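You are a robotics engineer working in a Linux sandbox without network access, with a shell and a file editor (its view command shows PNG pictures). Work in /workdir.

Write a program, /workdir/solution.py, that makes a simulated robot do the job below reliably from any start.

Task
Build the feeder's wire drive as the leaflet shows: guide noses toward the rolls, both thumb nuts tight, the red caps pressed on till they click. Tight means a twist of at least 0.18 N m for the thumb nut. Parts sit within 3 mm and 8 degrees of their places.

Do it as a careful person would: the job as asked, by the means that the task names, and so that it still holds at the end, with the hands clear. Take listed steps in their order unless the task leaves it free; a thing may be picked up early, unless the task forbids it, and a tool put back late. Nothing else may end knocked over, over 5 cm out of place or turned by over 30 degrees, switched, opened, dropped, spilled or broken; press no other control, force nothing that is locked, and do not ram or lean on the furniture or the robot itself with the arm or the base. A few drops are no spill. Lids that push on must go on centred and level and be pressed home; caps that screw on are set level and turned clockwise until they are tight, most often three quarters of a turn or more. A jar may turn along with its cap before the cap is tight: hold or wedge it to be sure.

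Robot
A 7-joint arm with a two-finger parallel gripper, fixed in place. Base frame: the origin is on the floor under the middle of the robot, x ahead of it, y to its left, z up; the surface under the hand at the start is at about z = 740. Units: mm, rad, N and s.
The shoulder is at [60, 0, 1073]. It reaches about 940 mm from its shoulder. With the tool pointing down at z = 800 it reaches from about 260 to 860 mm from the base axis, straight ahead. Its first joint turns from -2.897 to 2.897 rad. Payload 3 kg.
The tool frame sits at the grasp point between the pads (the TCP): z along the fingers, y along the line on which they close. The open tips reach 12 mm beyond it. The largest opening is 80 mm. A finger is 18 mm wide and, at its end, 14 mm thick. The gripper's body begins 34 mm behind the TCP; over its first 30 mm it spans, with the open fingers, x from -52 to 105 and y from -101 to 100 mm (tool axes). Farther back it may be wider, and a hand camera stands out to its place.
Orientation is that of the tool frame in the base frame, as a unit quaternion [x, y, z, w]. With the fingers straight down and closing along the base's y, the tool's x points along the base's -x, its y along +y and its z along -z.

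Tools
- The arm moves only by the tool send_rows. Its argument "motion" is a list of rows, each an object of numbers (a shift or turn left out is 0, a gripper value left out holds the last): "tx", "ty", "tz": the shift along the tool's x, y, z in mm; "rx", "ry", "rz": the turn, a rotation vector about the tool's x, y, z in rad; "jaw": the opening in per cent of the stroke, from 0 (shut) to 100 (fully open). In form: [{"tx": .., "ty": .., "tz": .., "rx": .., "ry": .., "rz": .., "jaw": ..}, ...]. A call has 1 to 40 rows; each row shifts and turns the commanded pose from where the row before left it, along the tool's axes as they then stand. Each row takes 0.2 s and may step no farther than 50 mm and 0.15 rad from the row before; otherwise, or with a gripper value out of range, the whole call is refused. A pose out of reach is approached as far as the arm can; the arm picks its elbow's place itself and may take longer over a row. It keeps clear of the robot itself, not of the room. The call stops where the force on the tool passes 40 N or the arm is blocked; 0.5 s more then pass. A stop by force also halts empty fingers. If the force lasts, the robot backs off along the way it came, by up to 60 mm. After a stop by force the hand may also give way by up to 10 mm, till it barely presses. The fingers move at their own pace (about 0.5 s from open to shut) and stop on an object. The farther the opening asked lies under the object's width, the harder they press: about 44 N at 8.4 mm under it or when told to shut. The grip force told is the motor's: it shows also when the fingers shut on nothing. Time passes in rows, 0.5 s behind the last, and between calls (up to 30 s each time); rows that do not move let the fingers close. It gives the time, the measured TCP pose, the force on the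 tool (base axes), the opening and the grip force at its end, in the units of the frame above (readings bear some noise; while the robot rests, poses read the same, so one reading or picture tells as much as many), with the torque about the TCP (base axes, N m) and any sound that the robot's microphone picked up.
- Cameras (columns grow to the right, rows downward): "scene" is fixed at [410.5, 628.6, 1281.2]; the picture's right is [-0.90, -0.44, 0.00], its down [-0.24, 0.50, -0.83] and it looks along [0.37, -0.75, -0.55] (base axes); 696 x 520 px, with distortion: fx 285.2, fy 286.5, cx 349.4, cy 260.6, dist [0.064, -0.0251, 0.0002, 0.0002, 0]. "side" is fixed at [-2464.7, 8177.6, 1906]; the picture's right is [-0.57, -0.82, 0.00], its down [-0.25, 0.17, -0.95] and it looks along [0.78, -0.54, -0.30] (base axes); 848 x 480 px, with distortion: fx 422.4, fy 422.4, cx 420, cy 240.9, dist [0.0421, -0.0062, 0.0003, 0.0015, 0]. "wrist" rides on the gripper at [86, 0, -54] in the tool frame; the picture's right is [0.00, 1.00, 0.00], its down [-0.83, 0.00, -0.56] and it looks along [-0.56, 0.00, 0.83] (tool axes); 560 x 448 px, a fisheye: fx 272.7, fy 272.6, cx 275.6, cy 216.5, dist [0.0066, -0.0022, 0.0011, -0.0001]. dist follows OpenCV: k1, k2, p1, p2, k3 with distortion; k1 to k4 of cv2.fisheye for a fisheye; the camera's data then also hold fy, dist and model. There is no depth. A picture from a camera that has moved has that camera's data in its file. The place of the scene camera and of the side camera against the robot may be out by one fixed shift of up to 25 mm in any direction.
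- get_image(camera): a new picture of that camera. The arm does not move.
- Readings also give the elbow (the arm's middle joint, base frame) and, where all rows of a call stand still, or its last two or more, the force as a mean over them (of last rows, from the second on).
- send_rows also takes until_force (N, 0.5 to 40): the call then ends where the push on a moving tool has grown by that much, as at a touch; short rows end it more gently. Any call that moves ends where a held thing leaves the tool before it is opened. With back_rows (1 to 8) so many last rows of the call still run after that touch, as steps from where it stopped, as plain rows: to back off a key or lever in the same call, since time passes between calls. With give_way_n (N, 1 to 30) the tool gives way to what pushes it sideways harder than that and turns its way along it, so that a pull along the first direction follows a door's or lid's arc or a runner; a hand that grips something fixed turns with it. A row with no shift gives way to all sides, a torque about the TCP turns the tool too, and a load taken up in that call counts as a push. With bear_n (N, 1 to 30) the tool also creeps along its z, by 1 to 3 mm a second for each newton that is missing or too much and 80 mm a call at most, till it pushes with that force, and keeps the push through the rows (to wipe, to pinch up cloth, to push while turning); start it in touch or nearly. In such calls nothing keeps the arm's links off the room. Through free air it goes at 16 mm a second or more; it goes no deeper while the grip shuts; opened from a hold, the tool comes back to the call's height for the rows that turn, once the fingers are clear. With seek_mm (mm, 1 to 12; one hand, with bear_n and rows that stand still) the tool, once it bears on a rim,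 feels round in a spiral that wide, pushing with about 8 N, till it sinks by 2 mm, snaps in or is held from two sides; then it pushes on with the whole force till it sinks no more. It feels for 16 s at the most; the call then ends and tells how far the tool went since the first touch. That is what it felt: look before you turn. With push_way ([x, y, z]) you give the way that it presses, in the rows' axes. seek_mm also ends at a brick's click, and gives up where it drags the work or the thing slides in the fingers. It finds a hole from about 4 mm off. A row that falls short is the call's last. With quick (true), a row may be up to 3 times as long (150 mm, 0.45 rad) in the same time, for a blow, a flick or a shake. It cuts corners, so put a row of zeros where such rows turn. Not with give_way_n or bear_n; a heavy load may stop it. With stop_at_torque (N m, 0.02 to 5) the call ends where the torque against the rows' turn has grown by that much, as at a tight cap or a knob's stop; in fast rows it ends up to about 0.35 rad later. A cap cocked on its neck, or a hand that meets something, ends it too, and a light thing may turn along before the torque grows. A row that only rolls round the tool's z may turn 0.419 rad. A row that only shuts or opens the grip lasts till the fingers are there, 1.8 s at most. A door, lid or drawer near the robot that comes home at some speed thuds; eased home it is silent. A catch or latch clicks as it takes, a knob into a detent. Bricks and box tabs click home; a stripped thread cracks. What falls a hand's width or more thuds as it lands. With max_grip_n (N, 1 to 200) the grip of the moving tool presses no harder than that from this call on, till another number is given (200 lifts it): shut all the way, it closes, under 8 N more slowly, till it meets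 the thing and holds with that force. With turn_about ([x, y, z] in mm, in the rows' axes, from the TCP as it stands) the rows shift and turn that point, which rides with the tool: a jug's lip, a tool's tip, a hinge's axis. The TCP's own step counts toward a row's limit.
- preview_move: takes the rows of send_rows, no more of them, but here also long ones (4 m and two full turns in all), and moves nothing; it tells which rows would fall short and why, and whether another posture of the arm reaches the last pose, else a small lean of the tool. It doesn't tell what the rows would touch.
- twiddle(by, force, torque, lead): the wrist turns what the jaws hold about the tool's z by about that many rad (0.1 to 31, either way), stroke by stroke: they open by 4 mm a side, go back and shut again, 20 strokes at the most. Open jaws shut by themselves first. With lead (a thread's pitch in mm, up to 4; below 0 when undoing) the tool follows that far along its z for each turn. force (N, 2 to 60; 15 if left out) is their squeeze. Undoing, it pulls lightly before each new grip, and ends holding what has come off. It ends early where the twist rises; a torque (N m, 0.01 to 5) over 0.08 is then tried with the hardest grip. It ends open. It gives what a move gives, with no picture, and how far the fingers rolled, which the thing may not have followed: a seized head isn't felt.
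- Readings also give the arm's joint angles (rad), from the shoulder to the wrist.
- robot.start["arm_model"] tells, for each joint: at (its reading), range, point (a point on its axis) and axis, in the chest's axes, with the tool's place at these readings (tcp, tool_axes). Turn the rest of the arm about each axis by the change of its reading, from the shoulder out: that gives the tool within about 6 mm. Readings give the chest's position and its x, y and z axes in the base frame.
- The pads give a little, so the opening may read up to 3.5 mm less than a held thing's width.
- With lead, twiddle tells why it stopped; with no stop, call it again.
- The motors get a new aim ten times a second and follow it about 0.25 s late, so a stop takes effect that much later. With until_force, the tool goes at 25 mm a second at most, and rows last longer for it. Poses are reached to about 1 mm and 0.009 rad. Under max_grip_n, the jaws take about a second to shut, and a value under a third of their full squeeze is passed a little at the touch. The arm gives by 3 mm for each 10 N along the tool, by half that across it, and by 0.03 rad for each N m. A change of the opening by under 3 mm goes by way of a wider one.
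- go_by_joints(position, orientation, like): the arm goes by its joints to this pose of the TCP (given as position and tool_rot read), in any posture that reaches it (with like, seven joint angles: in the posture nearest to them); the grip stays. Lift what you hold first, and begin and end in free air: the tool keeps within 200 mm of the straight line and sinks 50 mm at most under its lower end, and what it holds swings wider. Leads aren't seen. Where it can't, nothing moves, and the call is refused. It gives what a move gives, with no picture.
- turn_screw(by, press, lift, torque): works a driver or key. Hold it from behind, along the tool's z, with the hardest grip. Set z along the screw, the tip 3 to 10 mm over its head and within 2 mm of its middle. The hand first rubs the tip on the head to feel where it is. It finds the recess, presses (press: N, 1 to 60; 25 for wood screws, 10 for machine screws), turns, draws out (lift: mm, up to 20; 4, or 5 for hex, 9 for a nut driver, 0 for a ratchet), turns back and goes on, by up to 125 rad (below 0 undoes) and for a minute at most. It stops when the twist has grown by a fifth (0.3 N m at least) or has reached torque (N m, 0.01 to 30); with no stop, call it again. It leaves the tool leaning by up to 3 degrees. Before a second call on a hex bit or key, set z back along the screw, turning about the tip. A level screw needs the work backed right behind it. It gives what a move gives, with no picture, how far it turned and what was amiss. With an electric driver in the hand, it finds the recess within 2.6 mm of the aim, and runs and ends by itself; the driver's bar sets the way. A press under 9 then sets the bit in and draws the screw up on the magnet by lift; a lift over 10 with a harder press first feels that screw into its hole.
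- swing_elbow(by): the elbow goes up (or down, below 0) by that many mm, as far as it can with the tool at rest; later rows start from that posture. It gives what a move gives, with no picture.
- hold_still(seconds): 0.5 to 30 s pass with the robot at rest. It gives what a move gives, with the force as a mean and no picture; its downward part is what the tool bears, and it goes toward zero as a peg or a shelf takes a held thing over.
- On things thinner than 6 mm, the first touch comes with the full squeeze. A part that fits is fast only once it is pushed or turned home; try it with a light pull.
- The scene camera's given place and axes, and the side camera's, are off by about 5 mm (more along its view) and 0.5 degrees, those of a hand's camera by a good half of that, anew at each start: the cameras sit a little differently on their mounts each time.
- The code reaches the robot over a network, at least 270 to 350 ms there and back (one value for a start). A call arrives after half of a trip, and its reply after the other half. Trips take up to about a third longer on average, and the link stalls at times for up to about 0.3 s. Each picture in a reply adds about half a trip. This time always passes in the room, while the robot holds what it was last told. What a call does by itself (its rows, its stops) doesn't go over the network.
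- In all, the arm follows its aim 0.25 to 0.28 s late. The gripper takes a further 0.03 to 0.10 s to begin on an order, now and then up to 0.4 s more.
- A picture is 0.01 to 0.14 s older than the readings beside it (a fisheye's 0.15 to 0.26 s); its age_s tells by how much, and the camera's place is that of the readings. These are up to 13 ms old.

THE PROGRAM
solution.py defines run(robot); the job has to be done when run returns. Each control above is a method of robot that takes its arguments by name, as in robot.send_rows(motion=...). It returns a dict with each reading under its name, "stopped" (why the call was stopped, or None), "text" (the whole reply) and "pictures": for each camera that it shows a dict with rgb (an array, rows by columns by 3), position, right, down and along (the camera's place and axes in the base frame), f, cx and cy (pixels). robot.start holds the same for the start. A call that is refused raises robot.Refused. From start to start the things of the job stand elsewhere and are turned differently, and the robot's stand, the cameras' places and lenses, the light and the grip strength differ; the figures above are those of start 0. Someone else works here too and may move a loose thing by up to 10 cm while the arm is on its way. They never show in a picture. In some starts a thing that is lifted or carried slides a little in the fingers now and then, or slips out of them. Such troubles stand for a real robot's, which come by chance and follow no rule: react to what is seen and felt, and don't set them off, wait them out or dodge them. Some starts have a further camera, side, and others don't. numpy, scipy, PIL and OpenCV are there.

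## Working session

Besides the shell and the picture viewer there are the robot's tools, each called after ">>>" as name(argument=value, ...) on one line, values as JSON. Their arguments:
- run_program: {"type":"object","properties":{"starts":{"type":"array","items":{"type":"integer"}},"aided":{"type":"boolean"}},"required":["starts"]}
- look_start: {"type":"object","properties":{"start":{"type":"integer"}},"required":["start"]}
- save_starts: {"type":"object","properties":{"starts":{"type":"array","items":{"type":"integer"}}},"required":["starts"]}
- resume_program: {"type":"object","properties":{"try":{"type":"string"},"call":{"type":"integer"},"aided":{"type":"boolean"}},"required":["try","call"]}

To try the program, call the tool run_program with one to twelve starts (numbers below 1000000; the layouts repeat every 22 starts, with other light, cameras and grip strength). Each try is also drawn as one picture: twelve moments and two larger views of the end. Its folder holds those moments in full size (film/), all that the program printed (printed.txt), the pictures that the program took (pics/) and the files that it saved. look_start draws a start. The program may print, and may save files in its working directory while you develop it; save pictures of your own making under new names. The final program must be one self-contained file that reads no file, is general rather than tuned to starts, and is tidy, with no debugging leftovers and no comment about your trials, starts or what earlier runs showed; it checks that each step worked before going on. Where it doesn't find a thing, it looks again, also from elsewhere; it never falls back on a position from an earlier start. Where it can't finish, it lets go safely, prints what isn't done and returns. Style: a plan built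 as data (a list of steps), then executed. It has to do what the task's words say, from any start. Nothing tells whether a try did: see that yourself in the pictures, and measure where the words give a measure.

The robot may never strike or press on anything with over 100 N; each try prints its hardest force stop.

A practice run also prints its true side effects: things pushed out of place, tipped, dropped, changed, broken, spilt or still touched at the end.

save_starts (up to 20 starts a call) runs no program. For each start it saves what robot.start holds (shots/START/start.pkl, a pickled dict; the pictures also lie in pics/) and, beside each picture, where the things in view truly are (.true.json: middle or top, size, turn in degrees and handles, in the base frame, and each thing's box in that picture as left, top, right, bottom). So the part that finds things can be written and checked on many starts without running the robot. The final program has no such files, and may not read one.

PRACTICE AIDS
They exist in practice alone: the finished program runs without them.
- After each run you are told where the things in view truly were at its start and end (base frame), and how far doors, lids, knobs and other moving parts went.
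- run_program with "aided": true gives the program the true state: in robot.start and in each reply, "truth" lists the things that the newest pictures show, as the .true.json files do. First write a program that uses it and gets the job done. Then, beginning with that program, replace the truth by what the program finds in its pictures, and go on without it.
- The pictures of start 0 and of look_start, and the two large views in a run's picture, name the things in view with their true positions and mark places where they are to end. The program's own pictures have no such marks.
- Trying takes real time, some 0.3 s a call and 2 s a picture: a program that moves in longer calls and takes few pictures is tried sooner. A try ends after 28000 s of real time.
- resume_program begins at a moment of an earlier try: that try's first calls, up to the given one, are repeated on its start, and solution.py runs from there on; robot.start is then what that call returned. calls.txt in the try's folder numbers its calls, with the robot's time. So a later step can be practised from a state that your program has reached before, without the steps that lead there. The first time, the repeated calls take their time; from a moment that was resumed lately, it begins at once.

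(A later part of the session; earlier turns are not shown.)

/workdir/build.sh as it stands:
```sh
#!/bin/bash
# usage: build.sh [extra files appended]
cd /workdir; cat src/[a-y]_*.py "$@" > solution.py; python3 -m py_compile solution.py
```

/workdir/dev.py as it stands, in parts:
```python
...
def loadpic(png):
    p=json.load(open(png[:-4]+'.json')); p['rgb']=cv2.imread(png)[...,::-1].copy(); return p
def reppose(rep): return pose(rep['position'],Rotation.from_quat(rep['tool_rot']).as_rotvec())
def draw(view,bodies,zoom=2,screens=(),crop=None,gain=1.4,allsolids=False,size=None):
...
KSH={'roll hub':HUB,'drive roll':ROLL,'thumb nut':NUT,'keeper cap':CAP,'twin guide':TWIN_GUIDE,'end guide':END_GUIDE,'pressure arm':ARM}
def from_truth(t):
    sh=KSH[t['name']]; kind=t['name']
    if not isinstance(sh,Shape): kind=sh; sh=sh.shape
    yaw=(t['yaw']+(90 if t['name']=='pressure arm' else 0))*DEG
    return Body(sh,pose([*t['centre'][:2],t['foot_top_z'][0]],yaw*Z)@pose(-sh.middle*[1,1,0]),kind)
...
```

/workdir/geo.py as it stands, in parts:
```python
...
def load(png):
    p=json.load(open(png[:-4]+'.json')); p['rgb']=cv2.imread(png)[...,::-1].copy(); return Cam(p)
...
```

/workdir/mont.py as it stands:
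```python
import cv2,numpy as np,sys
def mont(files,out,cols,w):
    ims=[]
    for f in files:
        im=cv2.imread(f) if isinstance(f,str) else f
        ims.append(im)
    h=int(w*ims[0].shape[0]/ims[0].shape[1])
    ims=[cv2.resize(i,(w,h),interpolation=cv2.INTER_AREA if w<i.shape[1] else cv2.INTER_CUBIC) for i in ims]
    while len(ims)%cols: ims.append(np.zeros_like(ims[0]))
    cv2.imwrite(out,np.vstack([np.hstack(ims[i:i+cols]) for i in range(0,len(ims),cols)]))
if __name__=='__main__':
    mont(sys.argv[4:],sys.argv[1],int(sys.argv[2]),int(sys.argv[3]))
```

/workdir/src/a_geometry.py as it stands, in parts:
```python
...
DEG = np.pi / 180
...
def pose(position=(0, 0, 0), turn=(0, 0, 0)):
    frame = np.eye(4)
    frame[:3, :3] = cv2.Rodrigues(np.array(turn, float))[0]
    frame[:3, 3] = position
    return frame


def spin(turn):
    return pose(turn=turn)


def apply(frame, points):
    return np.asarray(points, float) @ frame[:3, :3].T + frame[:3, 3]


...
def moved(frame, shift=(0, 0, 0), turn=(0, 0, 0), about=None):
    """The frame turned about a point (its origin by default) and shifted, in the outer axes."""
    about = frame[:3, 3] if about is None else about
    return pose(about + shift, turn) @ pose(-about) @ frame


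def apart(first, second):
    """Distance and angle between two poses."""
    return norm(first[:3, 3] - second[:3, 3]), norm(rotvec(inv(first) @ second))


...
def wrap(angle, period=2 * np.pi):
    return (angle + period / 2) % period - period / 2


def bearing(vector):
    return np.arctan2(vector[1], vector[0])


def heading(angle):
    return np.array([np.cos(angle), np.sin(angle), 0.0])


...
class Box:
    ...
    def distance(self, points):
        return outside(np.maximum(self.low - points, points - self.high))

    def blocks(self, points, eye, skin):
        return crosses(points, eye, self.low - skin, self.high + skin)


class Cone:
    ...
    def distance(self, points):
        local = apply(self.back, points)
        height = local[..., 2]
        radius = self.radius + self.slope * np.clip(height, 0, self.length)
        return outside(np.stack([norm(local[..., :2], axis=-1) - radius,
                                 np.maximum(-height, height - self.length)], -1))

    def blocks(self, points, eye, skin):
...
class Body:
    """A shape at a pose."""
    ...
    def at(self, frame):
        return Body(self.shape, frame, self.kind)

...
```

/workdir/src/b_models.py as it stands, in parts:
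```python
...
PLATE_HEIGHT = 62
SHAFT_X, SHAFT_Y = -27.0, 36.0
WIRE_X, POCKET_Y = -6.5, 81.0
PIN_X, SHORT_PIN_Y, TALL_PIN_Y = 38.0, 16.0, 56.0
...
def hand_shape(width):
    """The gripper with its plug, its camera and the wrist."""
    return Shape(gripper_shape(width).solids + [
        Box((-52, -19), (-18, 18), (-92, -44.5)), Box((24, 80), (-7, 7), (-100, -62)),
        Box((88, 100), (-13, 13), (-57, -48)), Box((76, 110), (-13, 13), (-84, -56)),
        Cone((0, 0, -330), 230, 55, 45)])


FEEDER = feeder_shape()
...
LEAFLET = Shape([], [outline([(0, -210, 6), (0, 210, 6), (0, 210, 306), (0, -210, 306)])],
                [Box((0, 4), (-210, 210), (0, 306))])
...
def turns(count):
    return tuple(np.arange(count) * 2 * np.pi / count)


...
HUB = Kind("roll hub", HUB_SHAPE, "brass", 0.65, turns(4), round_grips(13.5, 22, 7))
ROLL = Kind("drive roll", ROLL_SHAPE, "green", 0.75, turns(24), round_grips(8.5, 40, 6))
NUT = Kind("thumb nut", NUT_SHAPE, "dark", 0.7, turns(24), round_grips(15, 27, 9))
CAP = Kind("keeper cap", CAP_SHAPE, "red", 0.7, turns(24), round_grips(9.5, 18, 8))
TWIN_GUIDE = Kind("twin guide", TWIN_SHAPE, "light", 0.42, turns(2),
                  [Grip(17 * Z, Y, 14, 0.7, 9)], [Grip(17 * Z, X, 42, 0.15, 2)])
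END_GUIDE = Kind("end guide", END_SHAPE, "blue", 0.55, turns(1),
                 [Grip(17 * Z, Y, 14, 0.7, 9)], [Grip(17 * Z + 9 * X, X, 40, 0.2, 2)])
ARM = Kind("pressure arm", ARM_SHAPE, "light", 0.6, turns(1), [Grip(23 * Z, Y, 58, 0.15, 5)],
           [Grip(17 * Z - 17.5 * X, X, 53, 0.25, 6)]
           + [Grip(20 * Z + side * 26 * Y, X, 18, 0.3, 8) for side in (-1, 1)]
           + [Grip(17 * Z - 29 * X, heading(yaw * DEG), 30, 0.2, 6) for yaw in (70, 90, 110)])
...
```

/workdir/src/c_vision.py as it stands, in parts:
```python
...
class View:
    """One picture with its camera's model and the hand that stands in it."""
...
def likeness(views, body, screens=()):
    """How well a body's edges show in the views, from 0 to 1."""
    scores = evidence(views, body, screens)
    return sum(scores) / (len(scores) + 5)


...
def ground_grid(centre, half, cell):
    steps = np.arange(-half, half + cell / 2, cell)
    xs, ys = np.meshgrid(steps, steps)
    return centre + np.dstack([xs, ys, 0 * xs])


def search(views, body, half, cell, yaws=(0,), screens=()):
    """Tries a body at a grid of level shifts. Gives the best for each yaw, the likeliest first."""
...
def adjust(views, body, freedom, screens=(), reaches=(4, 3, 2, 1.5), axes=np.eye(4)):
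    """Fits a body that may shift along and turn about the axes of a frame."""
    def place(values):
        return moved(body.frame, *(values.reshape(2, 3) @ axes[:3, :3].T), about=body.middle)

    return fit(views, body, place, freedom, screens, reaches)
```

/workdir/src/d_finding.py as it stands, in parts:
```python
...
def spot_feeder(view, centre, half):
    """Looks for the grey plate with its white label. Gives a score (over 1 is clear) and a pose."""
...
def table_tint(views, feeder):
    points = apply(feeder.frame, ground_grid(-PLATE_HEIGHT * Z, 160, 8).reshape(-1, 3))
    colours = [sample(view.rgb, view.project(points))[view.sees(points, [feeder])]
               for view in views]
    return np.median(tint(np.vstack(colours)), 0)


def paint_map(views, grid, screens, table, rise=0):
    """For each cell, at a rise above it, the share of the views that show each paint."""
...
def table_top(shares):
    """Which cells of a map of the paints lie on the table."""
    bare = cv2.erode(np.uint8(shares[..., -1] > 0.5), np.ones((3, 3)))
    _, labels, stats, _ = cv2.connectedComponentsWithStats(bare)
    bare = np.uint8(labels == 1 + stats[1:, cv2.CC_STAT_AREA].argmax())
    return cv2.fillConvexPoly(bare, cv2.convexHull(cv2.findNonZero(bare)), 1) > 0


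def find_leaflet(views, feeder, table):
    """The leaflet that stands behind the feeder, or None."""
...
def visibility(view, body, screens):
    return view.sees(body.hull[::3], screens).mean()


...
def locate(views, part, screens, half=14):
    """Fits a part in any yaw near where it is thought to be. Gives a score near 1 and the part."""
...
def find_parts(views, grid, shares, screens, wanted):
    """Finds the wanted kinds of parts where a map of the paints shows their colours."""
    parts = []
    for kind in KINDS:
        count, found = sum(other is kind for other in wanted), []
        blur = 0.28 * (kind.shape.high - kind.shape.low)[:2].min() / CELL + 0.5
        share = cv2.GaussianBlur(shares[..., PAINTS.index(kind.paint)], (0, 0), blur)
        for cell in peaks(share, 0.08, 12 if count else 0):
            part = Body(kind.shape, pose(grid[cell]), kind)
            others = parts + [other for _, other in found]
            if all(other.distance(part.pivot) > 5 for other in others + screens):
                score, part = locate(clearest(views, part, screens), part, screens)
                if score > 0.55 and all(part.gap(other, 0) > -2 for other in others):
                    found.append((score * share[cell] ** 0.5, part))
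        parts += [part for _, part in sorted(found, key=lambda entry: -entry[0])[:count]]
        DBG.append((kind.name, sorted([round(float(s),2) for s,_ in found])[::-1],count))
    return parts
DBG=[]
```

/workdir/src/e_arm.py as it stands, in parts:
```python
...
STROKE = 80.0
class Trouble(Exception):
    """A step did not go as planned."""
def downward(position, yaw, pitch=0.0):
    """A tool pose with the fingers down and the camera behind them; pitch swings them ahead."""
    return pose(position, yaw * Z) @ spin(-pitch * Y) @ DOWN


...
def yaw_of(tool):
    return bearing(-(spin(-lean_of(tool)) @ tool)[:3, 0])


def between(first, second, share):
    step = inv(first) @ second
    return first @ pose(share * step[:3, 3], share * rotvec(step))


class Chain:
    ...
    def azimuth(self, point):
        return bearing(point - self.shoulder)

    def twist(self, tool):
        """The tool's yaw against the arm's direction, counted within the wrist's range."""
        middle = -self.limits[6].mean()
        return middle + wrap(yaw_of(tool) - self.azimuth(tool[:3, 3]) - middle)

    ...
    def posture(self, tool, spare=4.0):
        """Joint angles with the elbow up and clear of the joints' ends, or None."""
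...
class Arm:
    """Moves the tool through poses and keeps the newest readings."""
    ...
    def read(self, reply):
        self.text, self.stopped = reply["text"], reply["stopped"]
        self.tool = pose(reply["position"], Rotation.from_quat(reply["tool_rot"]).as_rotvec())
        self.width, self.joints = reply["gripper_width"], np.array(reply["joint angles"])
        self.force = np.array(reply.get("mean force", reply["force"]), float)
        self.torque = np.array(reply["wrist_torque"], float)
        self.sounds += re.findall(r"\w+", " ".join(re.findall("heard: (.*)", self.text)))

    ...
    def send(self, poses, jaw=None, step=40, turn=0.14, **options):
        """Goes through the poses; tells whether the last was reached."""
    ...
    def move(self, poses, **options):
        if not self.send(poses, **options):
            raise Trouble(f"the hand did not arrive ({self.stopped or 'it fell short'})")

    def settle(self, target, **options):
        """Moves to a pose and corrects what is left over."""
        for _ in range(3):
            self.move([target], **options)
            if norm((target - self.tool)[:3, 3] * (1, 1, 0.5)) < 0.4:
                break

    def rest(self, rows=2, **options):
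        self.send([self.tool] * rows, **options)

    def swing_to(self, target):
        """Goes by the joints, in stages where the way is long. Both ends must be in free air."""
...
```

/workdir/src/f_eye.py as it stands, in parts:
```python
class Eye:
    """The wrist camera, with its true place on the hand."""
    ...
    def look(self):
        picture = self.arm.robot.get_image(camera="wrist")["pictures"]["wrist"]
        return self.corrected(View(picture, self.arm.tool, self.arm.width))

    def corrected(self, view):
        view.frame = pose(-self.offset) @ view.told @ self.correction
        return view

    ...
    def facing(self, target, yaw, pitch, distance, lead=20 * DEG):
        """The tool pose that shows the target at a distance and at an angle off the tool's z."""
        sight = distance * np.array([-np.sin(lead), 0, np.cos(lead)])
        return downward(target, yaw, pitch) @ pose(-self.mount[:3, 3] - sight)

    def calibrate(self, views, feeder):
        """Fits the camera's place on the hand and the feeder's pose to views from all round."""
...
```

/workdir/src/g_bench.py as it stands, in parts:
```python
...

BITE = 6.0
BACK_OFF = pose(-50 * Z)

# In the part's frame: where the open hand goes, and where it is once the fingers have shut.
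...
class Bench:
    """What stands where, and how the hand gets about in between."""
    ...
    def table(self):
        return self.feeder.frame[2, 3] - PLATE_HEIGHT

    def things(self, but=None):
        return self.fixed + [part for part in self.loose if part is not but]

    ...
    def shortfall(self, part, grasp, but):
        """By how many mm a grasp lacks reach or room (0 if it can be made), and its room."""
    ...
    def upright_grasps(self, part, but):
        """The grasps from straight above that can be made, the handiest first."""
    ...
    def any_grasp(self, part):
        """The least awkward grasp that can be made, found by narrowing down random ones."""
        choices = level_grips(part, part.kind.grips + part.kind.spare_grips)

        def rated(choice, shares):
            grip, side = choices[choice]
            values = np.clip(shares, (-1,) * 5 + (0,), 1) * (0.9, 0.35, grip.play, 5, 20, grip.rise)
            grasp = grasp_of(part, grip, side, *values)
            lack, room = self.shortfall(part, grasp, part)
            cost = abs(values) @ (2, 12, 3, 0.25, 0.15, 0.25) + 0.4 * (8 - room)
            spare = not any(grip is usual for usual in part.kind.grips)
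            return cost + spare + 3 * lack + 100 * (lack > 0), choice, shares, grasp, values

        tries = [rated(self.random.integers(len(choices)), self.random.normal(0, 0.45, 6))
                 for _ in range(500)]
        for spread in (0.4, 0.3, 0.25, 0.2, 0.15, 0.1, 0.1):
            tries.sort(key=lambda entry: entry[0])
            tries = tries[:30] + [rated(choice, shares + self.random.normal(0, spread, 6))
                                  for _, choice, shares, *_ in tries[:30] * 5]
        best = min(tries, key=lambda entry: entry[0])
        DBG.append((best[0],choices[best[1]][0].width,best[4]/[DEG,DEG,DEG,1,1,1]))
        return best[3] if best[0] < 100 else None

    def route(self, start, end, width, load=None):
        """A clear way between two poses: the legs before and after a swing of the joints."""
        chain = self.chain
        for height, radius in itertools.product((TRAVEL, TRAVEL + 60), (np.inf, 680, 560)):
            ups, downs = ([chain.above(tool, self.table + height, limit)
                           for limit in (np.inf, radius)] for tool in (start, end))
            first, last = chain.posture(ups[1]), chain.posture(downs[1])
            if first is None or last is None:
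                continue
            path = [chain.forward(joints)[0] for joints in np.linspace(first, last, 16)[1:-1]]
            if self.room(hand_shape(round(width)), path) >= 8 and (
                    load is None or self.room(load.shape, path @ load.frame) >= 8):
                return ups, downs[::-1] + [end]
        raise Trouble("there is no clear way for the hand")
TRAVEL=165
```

View /workdir/start0/pics/000_scene.png

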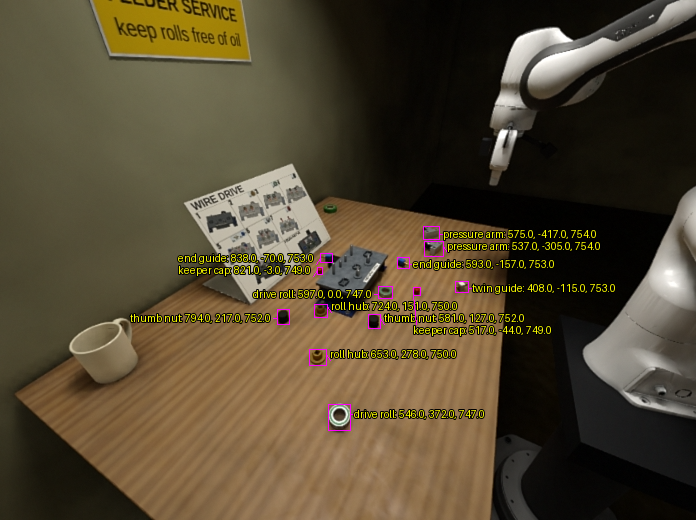

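View /workdir/start0/pics/000_wrist.png

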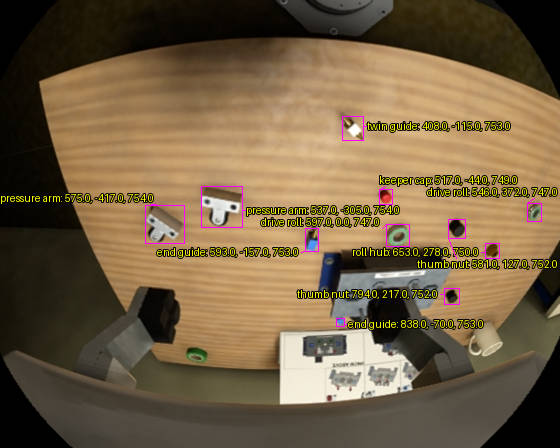

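```bash
cd /workdir && python3 - <<'E'
import re
p='src/d_finding.py'; s=open(p).read()
s=s.replace("        DBG.append((kind.name, sorted([round(float(s),2) for s,_ in found])[::-1],count))\n","").replace("DBG=[]\n","").replace("DBG=[]","")
open(p,'w').write(s)
p='src/g_bench.py'; s=open(p).read()
s=s.replace("        DBG.append((best[0],choices[best[1]][0].width,best[4]/[DEG,DEG,DEG,1,1,1]))\n","").replace("TRAVEL=165\n","").replace("TRAVEL=165","")
s=s.replace("BITE = 6.0\n","BITE = 6.0\nTRAVEL = 165.0\n").replace("choice, shares, grasp, values","choice, shares, grasp").replace("for _, choice, shares, *_ in","for _, choice, shares, _ in")
s=s.replace('''    def route(self''','''    def free_place(self, part, grasp):
        """A held part as it would stand on the nearest open spot of the table."""
        for spot in sorted(self.spots, key=lambda spot: norm(spot - part.middle)):
            if (all(other.distance(spot) > 70 for other in self.loose)
                    and all(other.distance(spot + 40 * Z) > 115 for other in self.fixed)):
                for yaw in sorted(wrap(np.array(turns(8))), key=abs):
                    stood = part.at(pose(spot, (bearing(part.frame[:3, 0]) + yaw) * Z))
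                    if (not self.shortfall(stood, grasp, None)[0]
                            and next(self.upright_grasps(stood, None), None)):
                        return stood
        raise Trouble(f"there is no free place for the {part.kind.name}")

    def seating(self, seat, grasp, lift):
        """Of the ways in which a held part fits its seat, the one that suits the hand best."""
        ways = [seat.at(seat.frame @ spin(turn * Z)) for turn in seat.kind.turns]

        def merit(way):
            tool = moved(way.frame @ grasp.hold, lift * Z)
            room = self.room(hand_shape(grasp.width + 6), [tool], enough=5)
            return room - abs(self.chain.twist(tool) - 0.3) - 50 * (self.chain.posture(tool) is None)

        return max(ways, key=merit)

    def route(self''')
open(p,'w').write(s)
E
cat runs/020_start3/calls.txt | head -8; grep -h -o "stopped[^|]*" runs/01*/printed.txt | sort | uniq -c | sort -rn | head -20 | cut -c1-330; python3 - <<'E'
import pickle,numpy as np
s=pickle.load(open('/workdir/shots/0/start.pkl','rb')); print(s['arm_model']['range']); print(s.keys())
import glob
from numpy.linalg import inv
for f in sorted(glob.glob('/workdir/tmp/world_*.pkl')):
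    F,L,P=pickle.load(open(f,'rb')); r=inv(F)@L
    print(f[-6:-4],F[:2,3].round(),round(np.degrees(np.arctan2(F[1,0],F[0,0]))),round(np.degrees(np.arctan2(F[1,3],F[0,3]-60))),r[:2,3].round(),round(np.degrees(np.arctan2(r[1,0],r[0,0]))),end=' | ')
E
```

```text
1 7.5 s send_rows
2 7.8 s get_image
3 10.5 s send_rows
4 10.8 s get_image
5 15.4 s send_rows
6 17.3 s go_by_joints
7 17.6 s get_image
8 20.6 s send_rows
      4 stopped in row 6: the force on the tool changed by as much as was asked; the commanded pose now lies on the row's line, as far along as the tool got
      3 stopped: the twist at the wrist rose to the torque asked for
      3 stopped or 'it fell short'})")
      2 stopped in row 5: the force on the tool changed by as much as was asked
      2 stopped in row 12: it sank and bears again, or is held from two sides; the commanded pose is now the measured one
      2 stopped in row 10: the force on the tool changed by as much as was asked; the commanded pose now lies on the row's line, as far along as the tool got
      1 stopped in row 9: the force on the tool changed by as much as was asked; the commanded pose now lies on the row's line, as far along as the tool got stopped in row 9: the force on the tool changed by as much as was asked; the commanded pose now lies on the row's line, as far along as the tool got
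      1 stopped in row 9: the force on the tool changed by as much as was asked
      1 stopped in row 7: the force on the tool changed by as much as was asked; the commanded pose now lies on the row's line, as far along as the tool got stopped in row 7: the force on the tool changed by as much as was asked; the commanded pose now lies on the row's line, as far along as the tool got
      1 stopped in row 6: the force on the tool changed by as much as was asked
      1 stopped in row 2: the held thing left the tool; the commanded pose is now the measured one)
      1 stopped in row 15: the force on the tool changed by as much as was asked; the commanded pose now lies on the row's line, as far along as the tool got stopped in row 15: the force on the tool changed by as much as was asked; the commanded pose now lies on the row's line, as far along as the tool got
      1 stopped in row 10: the force on the tool changed by as much as was asked
[[-2.86234, 2.86234], [-1.72788, 1.72788], [-2.86234, 2.86234], [0.10472, 3.03687], [-2.86234, 2.86234], [-0.57596, 3.12414], [-3.64774, 2.07694]]
dict_keys(['stopped', 'text', 'time', 'position', 'tool_rot', 'force', 'wrist_torque', 'gripper_width', 'finger_force', 'joint angles', 'elbow', 'chest position', 'chest axes', 'pictures', 'arm_model'])
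_1 [528. 457.] 45 44 [199.  10.] -1 | 10 [647. 100.] 0 10 [215.  44.] -2 | 11 [647.   0.] 0 0 [196.  19.] 0 | 12 [647. 100.] 0 10 [180. -78.] 0 | 13 [647.   0.] 0 0 [206.  96.] -3 | 15 [386. 599.] 45 61 [199.  51.] -5 | 16 [747.  50.] 0 4 [204. -57.] -1 | 17 [422. 564.] 45 57 [177. -92.] -4 | 18 [ 647. -200.] 0 -19 [211.  17.] 2 | 19 [528. 457.] 45 44 [170. -34.] -2 | _2 [493. 493.] 45 49 [202.  74.] -5 | 20 [647.   0.] 0 0 [162. -93.] -3 | 21 [ 493. -422.] -45 -44 [196. -58.] 1 | 22 [697.   0.] 0 0 [202.   2.] -1 | _3 [697.  50.] 0 5 [218.  59.] 1 | _4 [647. 100.] 0 10 [211. -20.] 4 | _5 [647.   0.] 0 0 [211.  74.] 3 | _6 [697. 100.] 0 9 [213.  -9.] -5 | _7 [647.  -0.] 0 0 [225. -21.] -2 | _8 [386. 599.] 45 61 [174. -65.] 1 | _9 [387. 599.] 45 61 [201. -30.] 3 | 
```

```bash
cd /workdir && cat > src/h_job.py <<'E'


# --------------------------------------------------------------------------------------- job

# Looks at the feeder from all round: yaw, pitch, distance, lead.
ROUND_TOUR = [(0, 10, 170, 25), (-85, 20, 210, 30), (-85, -25, 200, 10), (-40, 0, 150, 35),
              (40, 0, 150, 35), (85, 20, 210, 30), (85, -25, 200, 10), (175, 0, 200, 35)]
# Looks over the table: azimuth from the feeder's, radius, pitch.
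WIDE_TOUR = [(30, 540, -15), (28, 760, -5), (0, 760, -5),
             (-28, 760, -5), (-30, 540, -15), (0, 540, -15)]
TABLE_GUESS = 740.0
TIGHT = 0.18


class Job:
    """The steps of the work."""

    def __init__(self, robot, wanted):
        self.robot, self.wanted = robot, wanted
        self.arm = Arm(robot)
        self.eye = Eye(self.arm)
        self.bench = self.tint = self.held = self.grasp = None
        self.close_views = []

    def go(self, target, jaw=None):
        """Takes the hand, with what it holds, to a pose in free air."""
        arm = self.arm
        if self.bench.is_short_way(arm.tool, target, max(arm.width, jaw or 0), self.held):
            arm.move([target], jaw=jaw)
        else:
            before, after = self.bench.route(arm.tool, target, arm.width, self.held)
            if apart(arm.tool, before[-1])[0] > 3:
                arm.move(before)
            arm.swing_to(after[0])
            if jaw is not None or apart(arm.tool, target)[0] > 3:
                arm.move(after, jaw=jaw)
        self.check_grip()

    def tour(self, tools):
        views = []
        for tool in tools:
            if self.bench.is_free(tool):
                self.go(tool, None if self.arm.width > STROKE - 3 else STROKE)
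                views.append(self.eye.look())
        return views

    def tour_feeder(self):
        centre = self.bench.feeder.frame[:3, 3]
        ahead = self.arm.chain.azimuth(centre)
        return self.tour(self.eye.facing(centre, ahead + yaw * DEG, pitch * DEG, far, lead * DEG)
                         for yaw, pitch, far, lead in ROUND_TOUR)

    def tour_table(self):
        chain = self.arm.chain
        ahead = chain.azimuth(self.bench.feeder.middle) + self.bench.random.uniform(-0.06, 0.06)
        hub = chain.shoulder * (1, 1, 0) + (self.bench.table + 260) * Z
        return self.tour(downward(hub + radius * heading(ahead + side * DEG), ahead + side * DEG,
                                  pitch * DEG) for side, radius, pitch in WIDE_TOUR)

    def find_feeder(self):
        arm, eye = self.arm, self.eye
        scene = View(self.robot.get_image(camera="scene")["pictures"]["scene"])
        _, frame = max((spot_feeder(view, (TABLE_GUESS + PLATE_HEIGHT) * Z, 1000)
                        for view in (scene, eye.look())), key=lambda entry: entry[0])
        arm.swing_to(eye.facing(frame[:3, 3], arm.chain.azimuth(frame[:3, 3]), 0, 300))
        views = [eye.look()]
        frame = spot_feeder(views[0], frame[:3, 3], 240)[1]
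        fits = [adjust(views, Body(FEEDER, frame @ spin(turn * Z)), (10, 10, 10, 0, 0, 0.1),
                       reaches=(10, 6, 4, 2)) for turn in turns(2)]
        self.bench = Bench(arm.chain, max(fits, key=lambda body: likeness(views, body)))
        print('flip', [round(likeness(views, body),2) for body in fits])
        views += self.tour_feeder()
        feeder = eye.calibrate(views, self.bench.feeder)
        print('feeder', feeder.frame[:3,3], likeness(views, feeder), len(views))
        if likeness(views, feeder) < 0.45:
            raise Trouble("the feeder was not made out")
        self.tint = table_tint(views, feeder)
        leaflet = find_leaflet(views, feeder, self.tint)
        if leaflet is None:
            raise Trouble("the leaflet was not made out")
        self.bench, self.close_views = Bench(arm.chain, feeder), views
        self.bench.fixed.append(leaflet)

    def survey(self):
        """Finds the parts that are still to be fitted, and the open spots of the table."""
        bench = self.bench
        views, self.close_views = (self.close_views or self.tour_feeder()) + self.tour_table(), []
        grid = ground_grid(apply(bench.feeder.frame, -PLATE_HEIGHT * Z), 600, CELL)
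        radius = norm((grid - bench.chain.shoulder)[..., :2], axis=-1)
        shares = paint_map(views, grid, bench.fixed, self.tint, 16)
        shares *= (table_top(shares) & (radius < 915))[..., None]
        bench.loose = find_parts(views, grid, shares, bench.fixed, self.wanted)
        bare = cv2.distanceTransform(np.uint8(shares[..., -1] > 0.5), cv2.DIST_L2, 5) * CELL > 55
        bench.spots = grid[::5, ::5][(bare & (radius > 430) & (radius < 720))[::5, ::5]]
        print('survey', len(bench.loose), 'of', len(self.wanted), len(bench.spots))

    def sight(self, part):
        """Looks at a loose part from close by and corrects its pose."""
        ahead, others = self.arm.chain.azimuth(part.middle), self.bench.things(part)
        tools = [self.eye.facing(part.middle, ahead + yaw * DEG, pitch * DEG, far, lead * DEG)
                 for far, pitch, lead in ((190, 0, 25), (230, 0, 15), (260, 20, 20), (280, 0, 0))
                 for yaw in (0, 45, -45, 90, -90, 135, 180)]
        tools.sort(key=lambda tool: round(5 * np.mean(np.any(
            [other.blocks(part.hull, (tool @ self.eye.mount)[:3, 3]) for other in others], 0))))
        views = self.tour(itertools.islice(filter(self.bench.is_free, tools), 1))
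        if views:
            score, found = locate(views, part, others, 6)
            print(' sight %.2f' % score, (found.frame - part.frame)[:2, 3])
            if score < 0.55:
                raise Trouble(f"the {part.kind.name} is not where it was")
            part.frame = found.frame

    def check_grip(self):
        if self.held and not -4 < self.arm.width - self.grasp.width < 1.5:
            raise Trouble(f"the {self.held.kind.name} is not held as it should be")

    def take(self, part, grasp):
        arm, others = self.arm, self.bench.things(part)
        self.go(part.frame @ grasp.tool @ BACK_OFF, min(grasp.opening, STROKE))
        views = [self.eye.look()]
        found = adjust(views, search(views, part, 3, 0.5, screens=others)[0],
                       (2, 2, 0, 0, 0, 0.04 * (len(part.kind.turns) < 8)), others, (3, 2, 1.5))
        score = likeness(views, found, others) / part.kind.likeness
        print(' pre %.2f %.2f' % (score, visibility(views[0], part, others)), (found.frame - part.frame)[:2, 3])
        if score > 0.4 and visibility(views[0], part, others) > 0.6:
            part.frame = found.frame
        arm.settle(part.frame @ grasp.tool, step=5, until_force=8)
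        arm.rest(3, jaw=0)
        self.bench.loose.remove(part)
        self.held, self.grasp = part.at(inv(grasp.hold)), grasp
        self.check_grip()
        self.eye.look()
        arm.move([arm.tool @ BACK_OFF], step=15)
        self.check_grip()
        self.eye.look()

    def let_go(self, back):
        """Opens the fingers a little and draws them back."""
        arm = self.arm
        arm.rest(3, jaw=arm.width + 8)
        self.held = self.grasp = None
        target = arm.tool @ pose(-back * Z)
        if not arm.send([target], step=15):
            arm.move([target], step=15)

    def put_down(self):
        part = self.bench.free_place(self.held.at(self.arm.tool @ self.held.frame), self.grasp)
        tool = part.frame @ self.grasp.hold
        self.go(moved(tool, 20 * Z))
        self.arm.send([moved(tool, -3 * Z)], step=2.5, until_force=4)
        self.let_go(50)
        self.bench.loose.append(part)

    def bring_out(self, part):
        self.sight(part)
        grasp = self.bench.any_grasp(part)
        if grasp is None:
            raise Trouble(f"the hand has no room at the {part.kind.name}")
        self.take(part, grasp)
        self.put_down()

    def fetch(self, kind):
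        bench = self.bench
        parts = [part for part in bench.loose if part.kind is kind]
        if not parts:
            raise Trouble(f"no {kind.name} was found")
        part = max(parts, key=lambda part: any(bench.upright_grasps(part, part)))
        if not any(bench.upright_grasps(part, part)):
            print(' bring out')
            self.bring_out(part)
            part = bench.loose[-1]
        self.sight(part)
        grasp = next(bench.upright_grasps(part, part), None)
        if grasp is None:
            raise Trouble(f"the hand has no room at the {part.kind.name}")
        self.take(part, grasp)

    def insert(self, seat, fitting):
        arm, hold = self.arm, self.grasp.hold
        tool = seat.frame @ hold

        def height():
            return (arm.tool - tool)[2, 3]

        self.go(moved(tool, (fitting.hover + 10) * Z))
        for turn in (0, 0.05, -0.05):
            arm.settle(moved(tool, fitting.hover * Z, turn * Z))
            self.eye.look()
            arm.send([moved(tool, fitting.lowest * Z, turn * Z)], step=2.5, until_force=8)
            print(' down', (inv(seat.frame) @ arm.tool @ inv(hold))[:3, 3])
            if height() > fitting.entered:
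                arm.rest(12, bear_n=10, seek_mm=5)
                print(' seek', (inv(seat.frame) @ arm.tool @ inv(hold))[:3, 3], arm.stopped)
            self.check_grip()
            if height() <= fitting.entered:
                return
            arm.move([moved(arm.tool, (fitting.hover - height()) * Z)])
        raise Trouble(f"the {seat.kind.name} did not go in")

    def press(self, seat, fitting, force):
        """Presses on a part with the fingertips; gives how far it stands above its place."""
        arm = self.arm
        top = apply(seat.frame, fitting.top)
        tool = downward(top + 12 * Z, yaw_of(arm.tool))
        arm.rest(3, jaw=fitting.straddle)
        clear = moved(tool, (arm.tool - tool)[2, 3] * Z)
        arm.send([clear, moved(tool, -12 * Z)], step=2.5, until_force=force)
        height = (arm.tool - tool)[2, 3]
        print(' press %.1f' % height, arm.force, arm.sounds)
        arm.move([clear])
        return height

    def fit_part(self, kind, place):
        fitting = FITTINGS[kind.name]
        self.fetch(kind)
        seat = self.bench.seating(Body(kind.shape, self.bench.feeder.frame @ place, kind),
                                  self.grasp, max(0, fitting.lowest))
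        self.insert(seat, fitting)
        if kind is NUT:
            self.screw_on()
        self.let_go(25)
        for force in fitting.presses:
            height = self.press(seat, fitting, force)
        self.bench.fixed.append(seat)
        self.wanted.remove(kind)

    def screw_on(self):
        arm = self.arm
        arm.send([arm.tool @ spin(0.6 * Z)], bear_n=5)
        for _ in range(5):
            arm.read(self.robot.twiddle(by=20, force=15, torque=0.3, lead=1))
            print(' twiddle', (inv(self.bench.feeder.frame) @ arm.tool)[:3, 3], arm.stopped)
            if arm.stopped:
                break
        arm.rest(3, jaw=0)
        start, twist = arm.tool, arm.torque[2]
        arm.send([arm.tool @ spin(0.7 * Z)], turn=0.03, stop_at_torque=0.28)
        print(' tight', apart(start, arm.tool), twist, arm.torque, arm.stopped)


# -------------------------------------------------------------------------------------- plan

Fitting = namedtuple("Fitting", "hover lowest entered top straddle presses")
FITTINGS = {
    HUB.name: Fitting(34, -3, 2.5, 20 * Z, 10, [8]),
    ROLL.name: Fitting(29, -3, 2.5, 14 * Z, 26, [8]),
    NUT.name: Fitting(14, 3, 7.5, 24 * Z, 0, [8]),
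    TWIN_GUIDE.name: Fitting(14, -3, 2.5, 26 * Z, 0, [8]),
    END_GUIDE.name: Fitting(14, -3, 2.5, 26 * Z, 0, [8]),
    ARM.name: Fitting(41, 13, 15, 28 * Z - 3 * X, 0, [8]),
    CAP.name: Fitting(14, 0, 5, 18 * Z, 0, [16, 24]),
}

Step = namedtuple("Step", "text action arguments", defaults=[()])


def fitting_step(text, kind, x, y, z, yaw=0):
    return Step(text, Job.fit_part, (kind, pose((x, y, z), yaw * DEG * Z)))


SIDES = (("right", -1), ("left", 1))
PLAN = [
    Step("find the feeder", Job.find_feeder),
    Step("find the parts", Job.survey),
    *[fitting_step(f"put the {name} hub on its shaft", HUB, SHAFT_X, side * SHAFT_Y, 4)
      for name, side in SIDES],
    *[fitting_step(f"put the {name} roll on its hub", ROLL, SHAFT_X, side * SHAFT_Y, 10)
      for name, side in SIDES],
    *[fitting_step(f"screw the {name} thumb nut tight", NUT, SHAFT_X, side * SHAFT_Y, 24)
      for name, side in SIDES],
    fitting_step("set the twin guide into its pocket", TWIN_GUIDE, WIRE_X, 0, 0, 90),
    *[fitting_step(f"set the {name} end guide into its pocket", END_GUIDE,
                   WIRE_X, side * POCKET_Y, 0, -90 * side) for name, side in SIDES],
    *[fitting_step(f"put the {name} pressure arm on its pins", ARM, PIN_X, side * SHAFT_Y, 0)
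      for name, side in SIDES],
    *[fitting_step(f"press the {name} red cap on", CAP, PIN_X, side * TALL_PIN_Y, 29)
      for name, side in SIDES],
]


def run(robot):
    job = Job(robot, [step.arguments[0] for step in PLAN if step.arguments])
    for step in PLAN:
        print(step.text)
        try:
            step.action(job, *step.arguments)
        except Trouble as trouble:
            print("TROUBLE", trouble, job.arm.width, job.arm.sounds)
            job.eye.look()
            job.let_go(50)
            job.eye.look()
            job.survey()
            try:
                step.action(job, *step.arguments)
            except Trouble as trouble:
                print("TROUBLE2", trouble, job.arm.width)
                job.eye.look()
                job.let_go(50)
                job.survey()
    job.arm.move([moved(job.arm.tool, 100 * Z)])
E
python3 - <<'E'
p='/workdir/src/g_bench.py'; s=open(p).read()
s=s.replace('''    def route(self''','''    def is_free(self, tool):
        """Whether the open hand can go to a pose and has ample room there."""
        return (self.chain.posture(tool, 10) is not None
                and self.room(hand_shape(STROKE), [tool], enough=20) >= 20)

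    def is_clear(self, path, width, load):
        """Whether the hand and its load (a body in the tool's frame) have room at these poses."""
        return self.room(hand_shape(round(width)), path) >= 8 and (
            load is None or self.room(load.shape, path @ load.frame) >= 8)

    def is_short_way(self, start, end, width, load):
        """Whether the hand can go straight from one pose to another."""
        turn = abs(self.chain.twist(end) - self.chain.twist(start))
        return (turn < 0.6 and all(np.less(apart(start, end), (160, 0.6))) and self.is_clear(
            [between(start, end, share) for share in np.linspace(0, 1, 12)[1:-1]], width, load))

    def route(self''')
s=s.replace('''            if self.room(hand_shape(round(width)), path) >= 8 and (
                    load is None or self.room(load.shape, path @ load.frame) >= 8):
''','''            if self.is_clear(path, width, load):
''').replace("width, load=None):","width, load):")
open(p,'w').write(s)
p='/workdir/src/b_models.py'; s=open(p).read()
open(p,'w').write(s)
E
cat > tmp/dbg.py <<'E'


import pickle as _pickle, traceback as _tb
_run = run
class _Proxy:
    def __init__(s, robot):
        s._r = robot; s.start = robot.start; s.Refused = robot.Refused; s.log = [('start', {}, {k: v for k, v in robot.start.items() if k != 'pictures'}, None, '')]
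    def __getattr__(s, name):
        def call(**kw):
            rep = getattr(s._r, name)(**kw); job = _JOB[0] if _JOB else None
            held = (job.held.kind.name, job.held.frame) if job and job.held else None
            s.log.append((name, {k: (len(v) if k == 'motion' else v) for k, v in kw.items()}, {k: v for k, v in rep.items() if k != 'pictures'}, held, '/'.join(f.name for f in _tb.extract_stack()[-8:-1] if f.name not in ('run','<module>','main'))))
            return rep
        return call
_JOB = []; _init = Job.__init__
def _i(s, *a): _init(s, *a); _JOB.append(s)
Job.__init__ = _i
_print = print; _LINES = []
def run(robot):
    global print
    np.set_printoptions(suppress=True, precision=1, linewidth=200); p = _Proxy(robot)
    def print(*a):
        t = ' '.join(map(str, a)); _LINES.append(f'[{len(p.log)-1}] ' + t)
        if re.search('TROUBLE|rouble|Not done|one:', t): _print(_LINES[-1][:200])
    try: _run(p)
    except Exception: _print(_tb.format_exc()[-900:]); _LINES.append(_tb.format_exc())
    finally:
        job = _JOB[0]; open('dbg.txt', 'w').write('\n'.join(_LINES) + '\n')
        _pickle.dump((p.log, (job.eye.mount, job.eye.offset, job.eye.correction), job.bench and [b.frame for b in job.bench.fixed[:2]], job.tint), open('log.pkl', 'wb'))
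E
./build.sh tmp/dbg.py
```

```text
(no output)
```

>>> run_program(starts=[5], aided=true)

```text
start 5: the program ran to its end; ended at 1160 s after 488 calls; force stops 0; side effects: none; picture: runs/021_start5/film.png
truly, at the start (base frame, mm): roll hub middle [792.0, 30.0, 750.0], turned 94.0 degrees; drive roll middle [461.0, 64.0, 747.0], turned 156.0 degrees; end guide middle [857.0, -238.0, 753.0], turned -20.0 degrees; pressure arm middle [557.0, -26.0, 754.0], turned -167.0 degrees; roll hub middle [594.0, 232.0, 750.0], turned 99.0 degrees; drive roll middle [542.0, 53.0, 747.0], turned 128.0 degrees; end guide middle [606.0, -297.0, 753.0], turned -91.0 degrees; pressure arm middle [704.0, -276.0, 754.0], turned 76.0 degrees; twin guide middle [556.0, -183.0, 753.0], turned -99.0 degrees; thumb nut middle [746.0, 242.0, 752.0], turned -138.0 degrees; keeper cap middle [493.0, -200.0, 749.0], turned -93.0 degrees; thumb nut middle [766.0, 143.0, 752.0], turned -9.0 degrees; keeper cap middle [811.0, -320.0, 749.0], turned -134.0 degrees
truly, at the end (base frame, mm): drive roll middle [620.0, -35.0, 819.0], turned 156.0 degrees; end guide middle [640.0, 71.0, 815.0], turned -90.0 degrees; pressure arm middle [668.0, 35.0, 816.0], turned -90.0 degrees; roll hub middle [620.0, 36.0, 816.0], turned 90.0 degrees; drive roll middle [620.0, 36.0, 819.0], turned 117.0 degrees; end guide middle [640.0, -72.0, 815.0], turned 90.0 degrees; pressure arm middle [668.0, -36.0, 816.0], turned -90.0 degrees; twin guide middle [640.0, 0.0, 815.0], turned -90.0 degrees; thumb nut middle [619.0, 36.0, 838.0], turned -179.0 degrees; keeper cap middle [685.0, -56.0, 840.0], turned -67.0 degrees; thumb nut middle [619.0, -36.0, 838.0], turned -18.0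 degrees; keeper cap middle [667.0, -362.0, 749.0], turned -134.0 degrees
[434] TROUBLE the keeper cap is not where it was 79.8 ['snap']
[462] TROUBLE2 the hand did not arrive (it fell short) 79.8
```

```bash
cd /workdir; cat runs/021_start5/dbg.txt | cut -c1-130; cat > tmp/show.py <<'E'
import pickle,sys,re,numpy as np
log=pickle.load(open(f'/workdir/runs/{sys.argv[1]}/log.pkl','rb'))[0]
for i in range(int(sys.argv[2]),min(len(log),int(sys.argv[3])+1)):
    n,kw,r,h,stack=log[i]
    extra=[l for l in r['text'].split('\n') if not re.match(r'(time|position|tool_rot|force|mean force|wrist_torque|gripper_width|finger_force|joint|elbow|chest|truth)',l)]
    print(i,n[:6],'/'.join(stack.split('/')[-3:]),{k:v for k,v in kw.items() if k not in('position','orientation','like','camera')},r.get('position'),r.get('force'),r.get('gripper_width'),np.round(r.get('joint angles',0),1).tolist() if len(sys.argv)>4 else '','' if n=='get_image' else ' | '.join(extra)[:260])
E
python3 tmp/show.py 021_start5 457 463 j
```

```text
[0] find the feeder
[4] flip [np.float64(0.54), np.float64(0.24)]
[22] feeder [646.9   0.3 802.1] 0.6197243915510388 8
[22] find the parts
[34] survey 13 of 13 361
[34] put the right hub on its shaft
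[37]  sight 0.95 [ 0.3 -0.2]
[39]  pre 1.01 1.00 [ 0.1 -0.6]
[54]  down [-0.2 -0.1 -0.6]
[58]  press 0.4 [-0.5  0.   0.6] []
[59] put the left hub on its shaft
[63]  sight 1.01 [-0.3 -0.1]
[65]  pre 0.87 1.00 [ 0.1 -0.3]
[79]  down [ 0.1  0.1 -0.4]
[83]  press 0.3 [-0.4  0.2  1.5] []
[84] put the right roll on its hub
[86]  sight 0.94 [-1.2 -0.1]
[88]  pre 0.97 1.00 [ 0.4 -0.3]
[103]  down [-0.3 -0.3 -0.4]
[107]  press 0.2 [1.3 0.  0.3] []
[108] put the left roll on its hub
[108]  bring out
[110]  sight 0.93 [-0.6 -0.4]
[112]  pre 1.04 1.00 [-0.5  0.6]
[128]  sight 0.97 [0.6 2.5]
[130]  pre 0.95 1.00 [0.1 0. ]
[145]  down [-0.  -0.3 -0.1]
[149]  press 0.1 [-1.   0.7  1.4] []
[150] screw the right thumb nut tight
[154]  sight 0.99 [-0.9 -0.5]
[156]  pre 0.62 1.00 [-0.8 -0. ]
[170]  down [-1.4 -0.1  9.3]
[171]  seek [3.  0.3 5.5] stopped in row 12: it sank and bears again, or is held from two sides; the commanded pose is now the mea
[173]  twiddle [-27.2 -36.2  47.8] None
[174]  twiddle [-27.2 -36.4  46.8] None
[175]  twiddle [-27.1 -36.5  46.6] the twist at the wrist rose to the torque asked for
[177]  tight (np.float64(0.0), np.float64(0.010920402316130038)) 0.09 [-0.  -0.1 -0.2] stopped in row 2: the torque grew by the am
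[181]  press 0.3 [-0.4  0.9  1.4] []
[182] screw the left thumb nut tight
[186]  sight 1.06 [-0.7 -0.3]
[188]  pre 0.82 1.00 [-0.5 -0.8]
[203]  down [ 1.  -1.  10.4]
[204]  seek [1.7 0.9 6.4] stopped in row 12: it sank and bears again, or is held from two sides; the commanded pose is now the mea
[206]  twiddle [-27.3  35.4  50. ] None
[207]  twiddle [-27.1  36.   47.9] None
[208]  twiddle [-27.7  35.5  48.4] the twist at the wrist rose to the torque asked for
[210]  tight (np.float64(0.14142135623732657), np.float64(0.012124790704211602)) -0.11 [ 0.2  0.1 -0.1] stopped in row 2: the torq
[214]  press 0.0 [0.1 1.3 0.4] []
[215] set the twin guide into its pocket
[219]  sight 1.01 [-0.9 -0.7]
[223]  pre 1.10 1.00 [ 0.7 -0.6]
[238]  down [-1.1  0.7 -0.5]
[242]  press 0.3 [-0.4  0.4  0. ] []
[243] set the right end guide into its pocket
[247]  sight 0.98 [-0.3 -0.4]
[251]  pre 1.02 1.00 [ 0.3 -1.5]
[266]  down [1.  0.4 0.9]
[270]  press 0.2 [0.4 0.5 0.2] []
[271] set the left end guide into its pocket
[271]  bring out
[275]  sight 1.29 [-0.6 -0.9]
[277]  pre 0.95 1.00 [-0.8  0.1]
[291]  sight 1.11 [0.5 1.1]
[293]  pre 0.98 1.00 [-1.2  0.1]
[307]  down [ 0.3 -0.1 -0.1]
[311]  press 0.1 [ 0.2 -0.4  0.7] []
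[312] put the right pressure arm on its pins
[316]  sight 1.05 [ 0.6 -1. ]
[318]  pre 1.10 1.00 [ 0.1 -0. ]
[333]  down [-0.5  0.3 13.4]
[337]  press 1.0 [-0.6  0.   0.8] []
[338] put the left pressure arm on its pins
[338]  bring out
[342]  sight 0.96 [-0.  -0.1]
[344]  pre 1.11 0.99 [ 0.3 -0.2]
[360]  sight 1.09 [-1.3  1.4]
[365]  pre 1.16 1.00 [-0.1  0.7]
[380]  down [-0.5 -1.  13.7]
[384]  press 1.2 [ 0.3 -0.5  0.2] []
[385] press the right red cap on
[389]  sight 0.85 [-1.2 -1.3]
[391]  pre 0.74 1.00 [-0.2 -0.2]
[406]  down [-0.5 -0.3  1.7]
[410]  press 0.2 [-1.2 -0.3  0.8] ['snap']
[413]  press 0.7 [-1.4  1.   2.8] ['snap']
[414] press the left red cap on
[414]  bring out
[418]  sight 0.66 [-0.3 -0.2]
[421]  pre 0.57 1.00 [-0.2 -0.6]
[434]  sight 0.45 [ 0.7 -2.4]
[434] TROUBLE the keeper cap is not where it was 79.8 ['snap']
[460] survey 1 of 1 478
[462] TROUBLE2 the hand did not arrive (it fell short) 79.8
[487] survey 1 of 1 453
457 go_by_ tour/go/swing_to {} [532.3, -260.7, 1000.3] [0.0, 0.1, 0.5] 79.8 [-0.5, 0.2, -0.1, 2.0, 0.0, 1.2, -0.0] 
458 get_im tour_table/tour/look {} None None None 0 
459 go_by_ tour/go/swing_to {} [600.1, 11.3, 1000.4] [-1.3, 1.1, 1.0] 79.8 [0.0, 0.2, -0.0, 2.0, 0.0, 1.2, 0.0] 
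460 get_im tour_table/tour/look {} None None None 0 
461 go_by_ tour/go/swing_to {} [673.2, -364.5, 905.0] [0.7, 0.3, -0.7] 79.8 [-0.5, 0.7, -0.0, 1.5, 0.0, 1.0, -0.0] 
462 send_r go/move/send {'motion': 3} [672.5, -369.0, 864.7] [0.2, 0.2, -0.3] 79.8 [-0.5, 0.7, -0.0, 1.5, 0.0, 0.9, -0.0] 
463 get_im _run_module_as_main/_run_code/look {} None None None 0 
```

View /workdir/runs/021_start5/film.png

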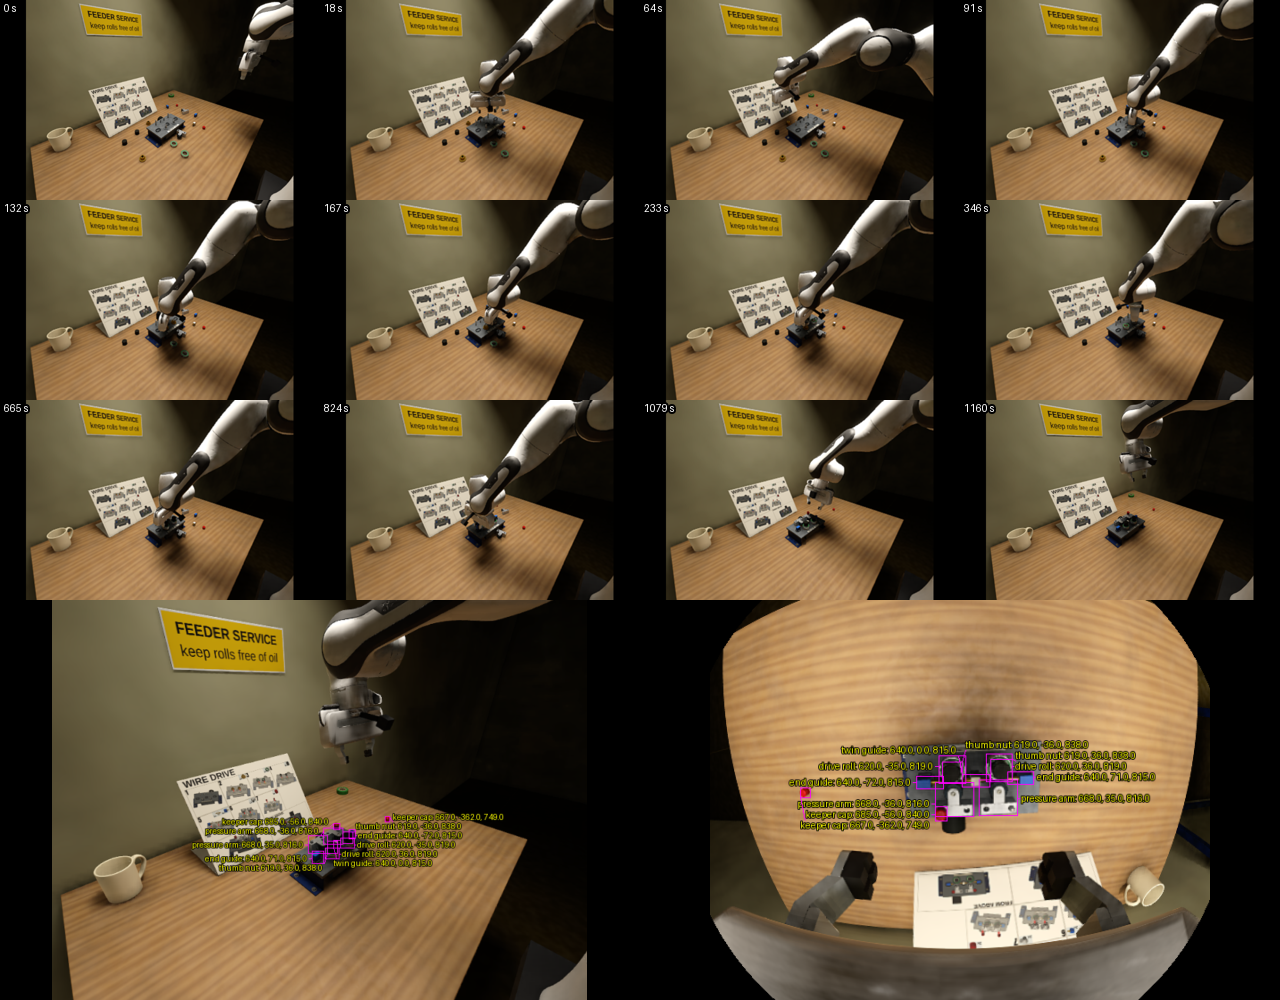

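```bash
cd /workdir && ls runs/021_start5/pics | tail -5; ls runs/021_start5/pics | grep -E '^4[0-3]' | tr '\n' ' '; cat >> dev.py <<'E'
class Run:
    def __init__(s,name):
        s.dir='/workdir/runs/'+name; s.log,e,fx,s.tint=pickle.load(open(s.dir+'/log.pkl','rb'))
        s.eye=Eye.__new__(Eye); s.eye.mount,s.eye.offset,s.eye.correction=e
        s.feeder=Body(FEEDER,fx[0]); s.fixed=[s.feeder]+[Body(LEAFLET,f) for f in fx[1:]]
        s.looks=[i for i,l in enumerate(s.log) if l[0]=='get_image' and l[1]['camera']=='wrist']
    def state(s,i): return next(l[2] for l in s.log[i::-1] if 'tool_rot' in l[2] and l[2]['tool_rot'] is not None)
    def view(s,i):
        r=s.state(i); return s.eye.corrected(View(loadpic(f'{s.dir}/pics/{i+1:03d}_wrist.png'),reppose(r),r['gripper_width']))
    def truth(s,i): return [t for t in s.log[i][2].get('truth',[]) if t['name'] in KSH]
def label(im,t): return cv2.putText(im,str(t),(3,14),0,.45,(0,255,255),1,cv2.LINE_AA)
E
cat > tmp/t.py <<'E'
exec(open('/workdir/dev.py').read())
r=Run('021_start5'); ims=[]
for i in (389,391,418,421,434):
    v=r.view(i); t=min([t for t in r.truth(i) if t['name']=='keeper cap'],key=lambda t:norm(t['centre']-v.tool[:3,3])); b=from_truth(t)
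    ims.append(draw(v,[],crop=(b.middle,25),size=240))
    ims.append(draw(v,[locate([v],b,[],6)[1]],crop=(b.middle,25),size=240))
print(t)
mont(ims[::2]+ims[1::2],'tmp/v.png',5,240)
E
python3 tmp/t.py
```

```text
532_wrist.png
534_wrist.json
534_wrist.png
536_wrist.json
536_wrist.png
405_wrist.json 405_wrist.png 410_wrist.json 410_wrist.png 415_wrist.json 415_wrist.png 417_wrist.json 417_wrist.png 424_wrist.json 424_wrist.png 435_wrist.json 435_wrist.png 437_wrist.json 437_wrist.png Traceback (most recent call last):
  File "/workdir/tmp/t.py", line 4, in <module>
    v=r.view(i); t=min([t for t in r.truth(i) if t['name']=='keeper cap'],key=lambda t:norm(t['centre']-v.tool[:3,3])); b=from_truth(t)
  File "<string>", line 48, in view
  File "<string>", line 6, in loadpic
FileNotFoundError: [Errno 2] No such file or directory: '/workdir/runs/021_start5/pics/390_wrist.json'
```

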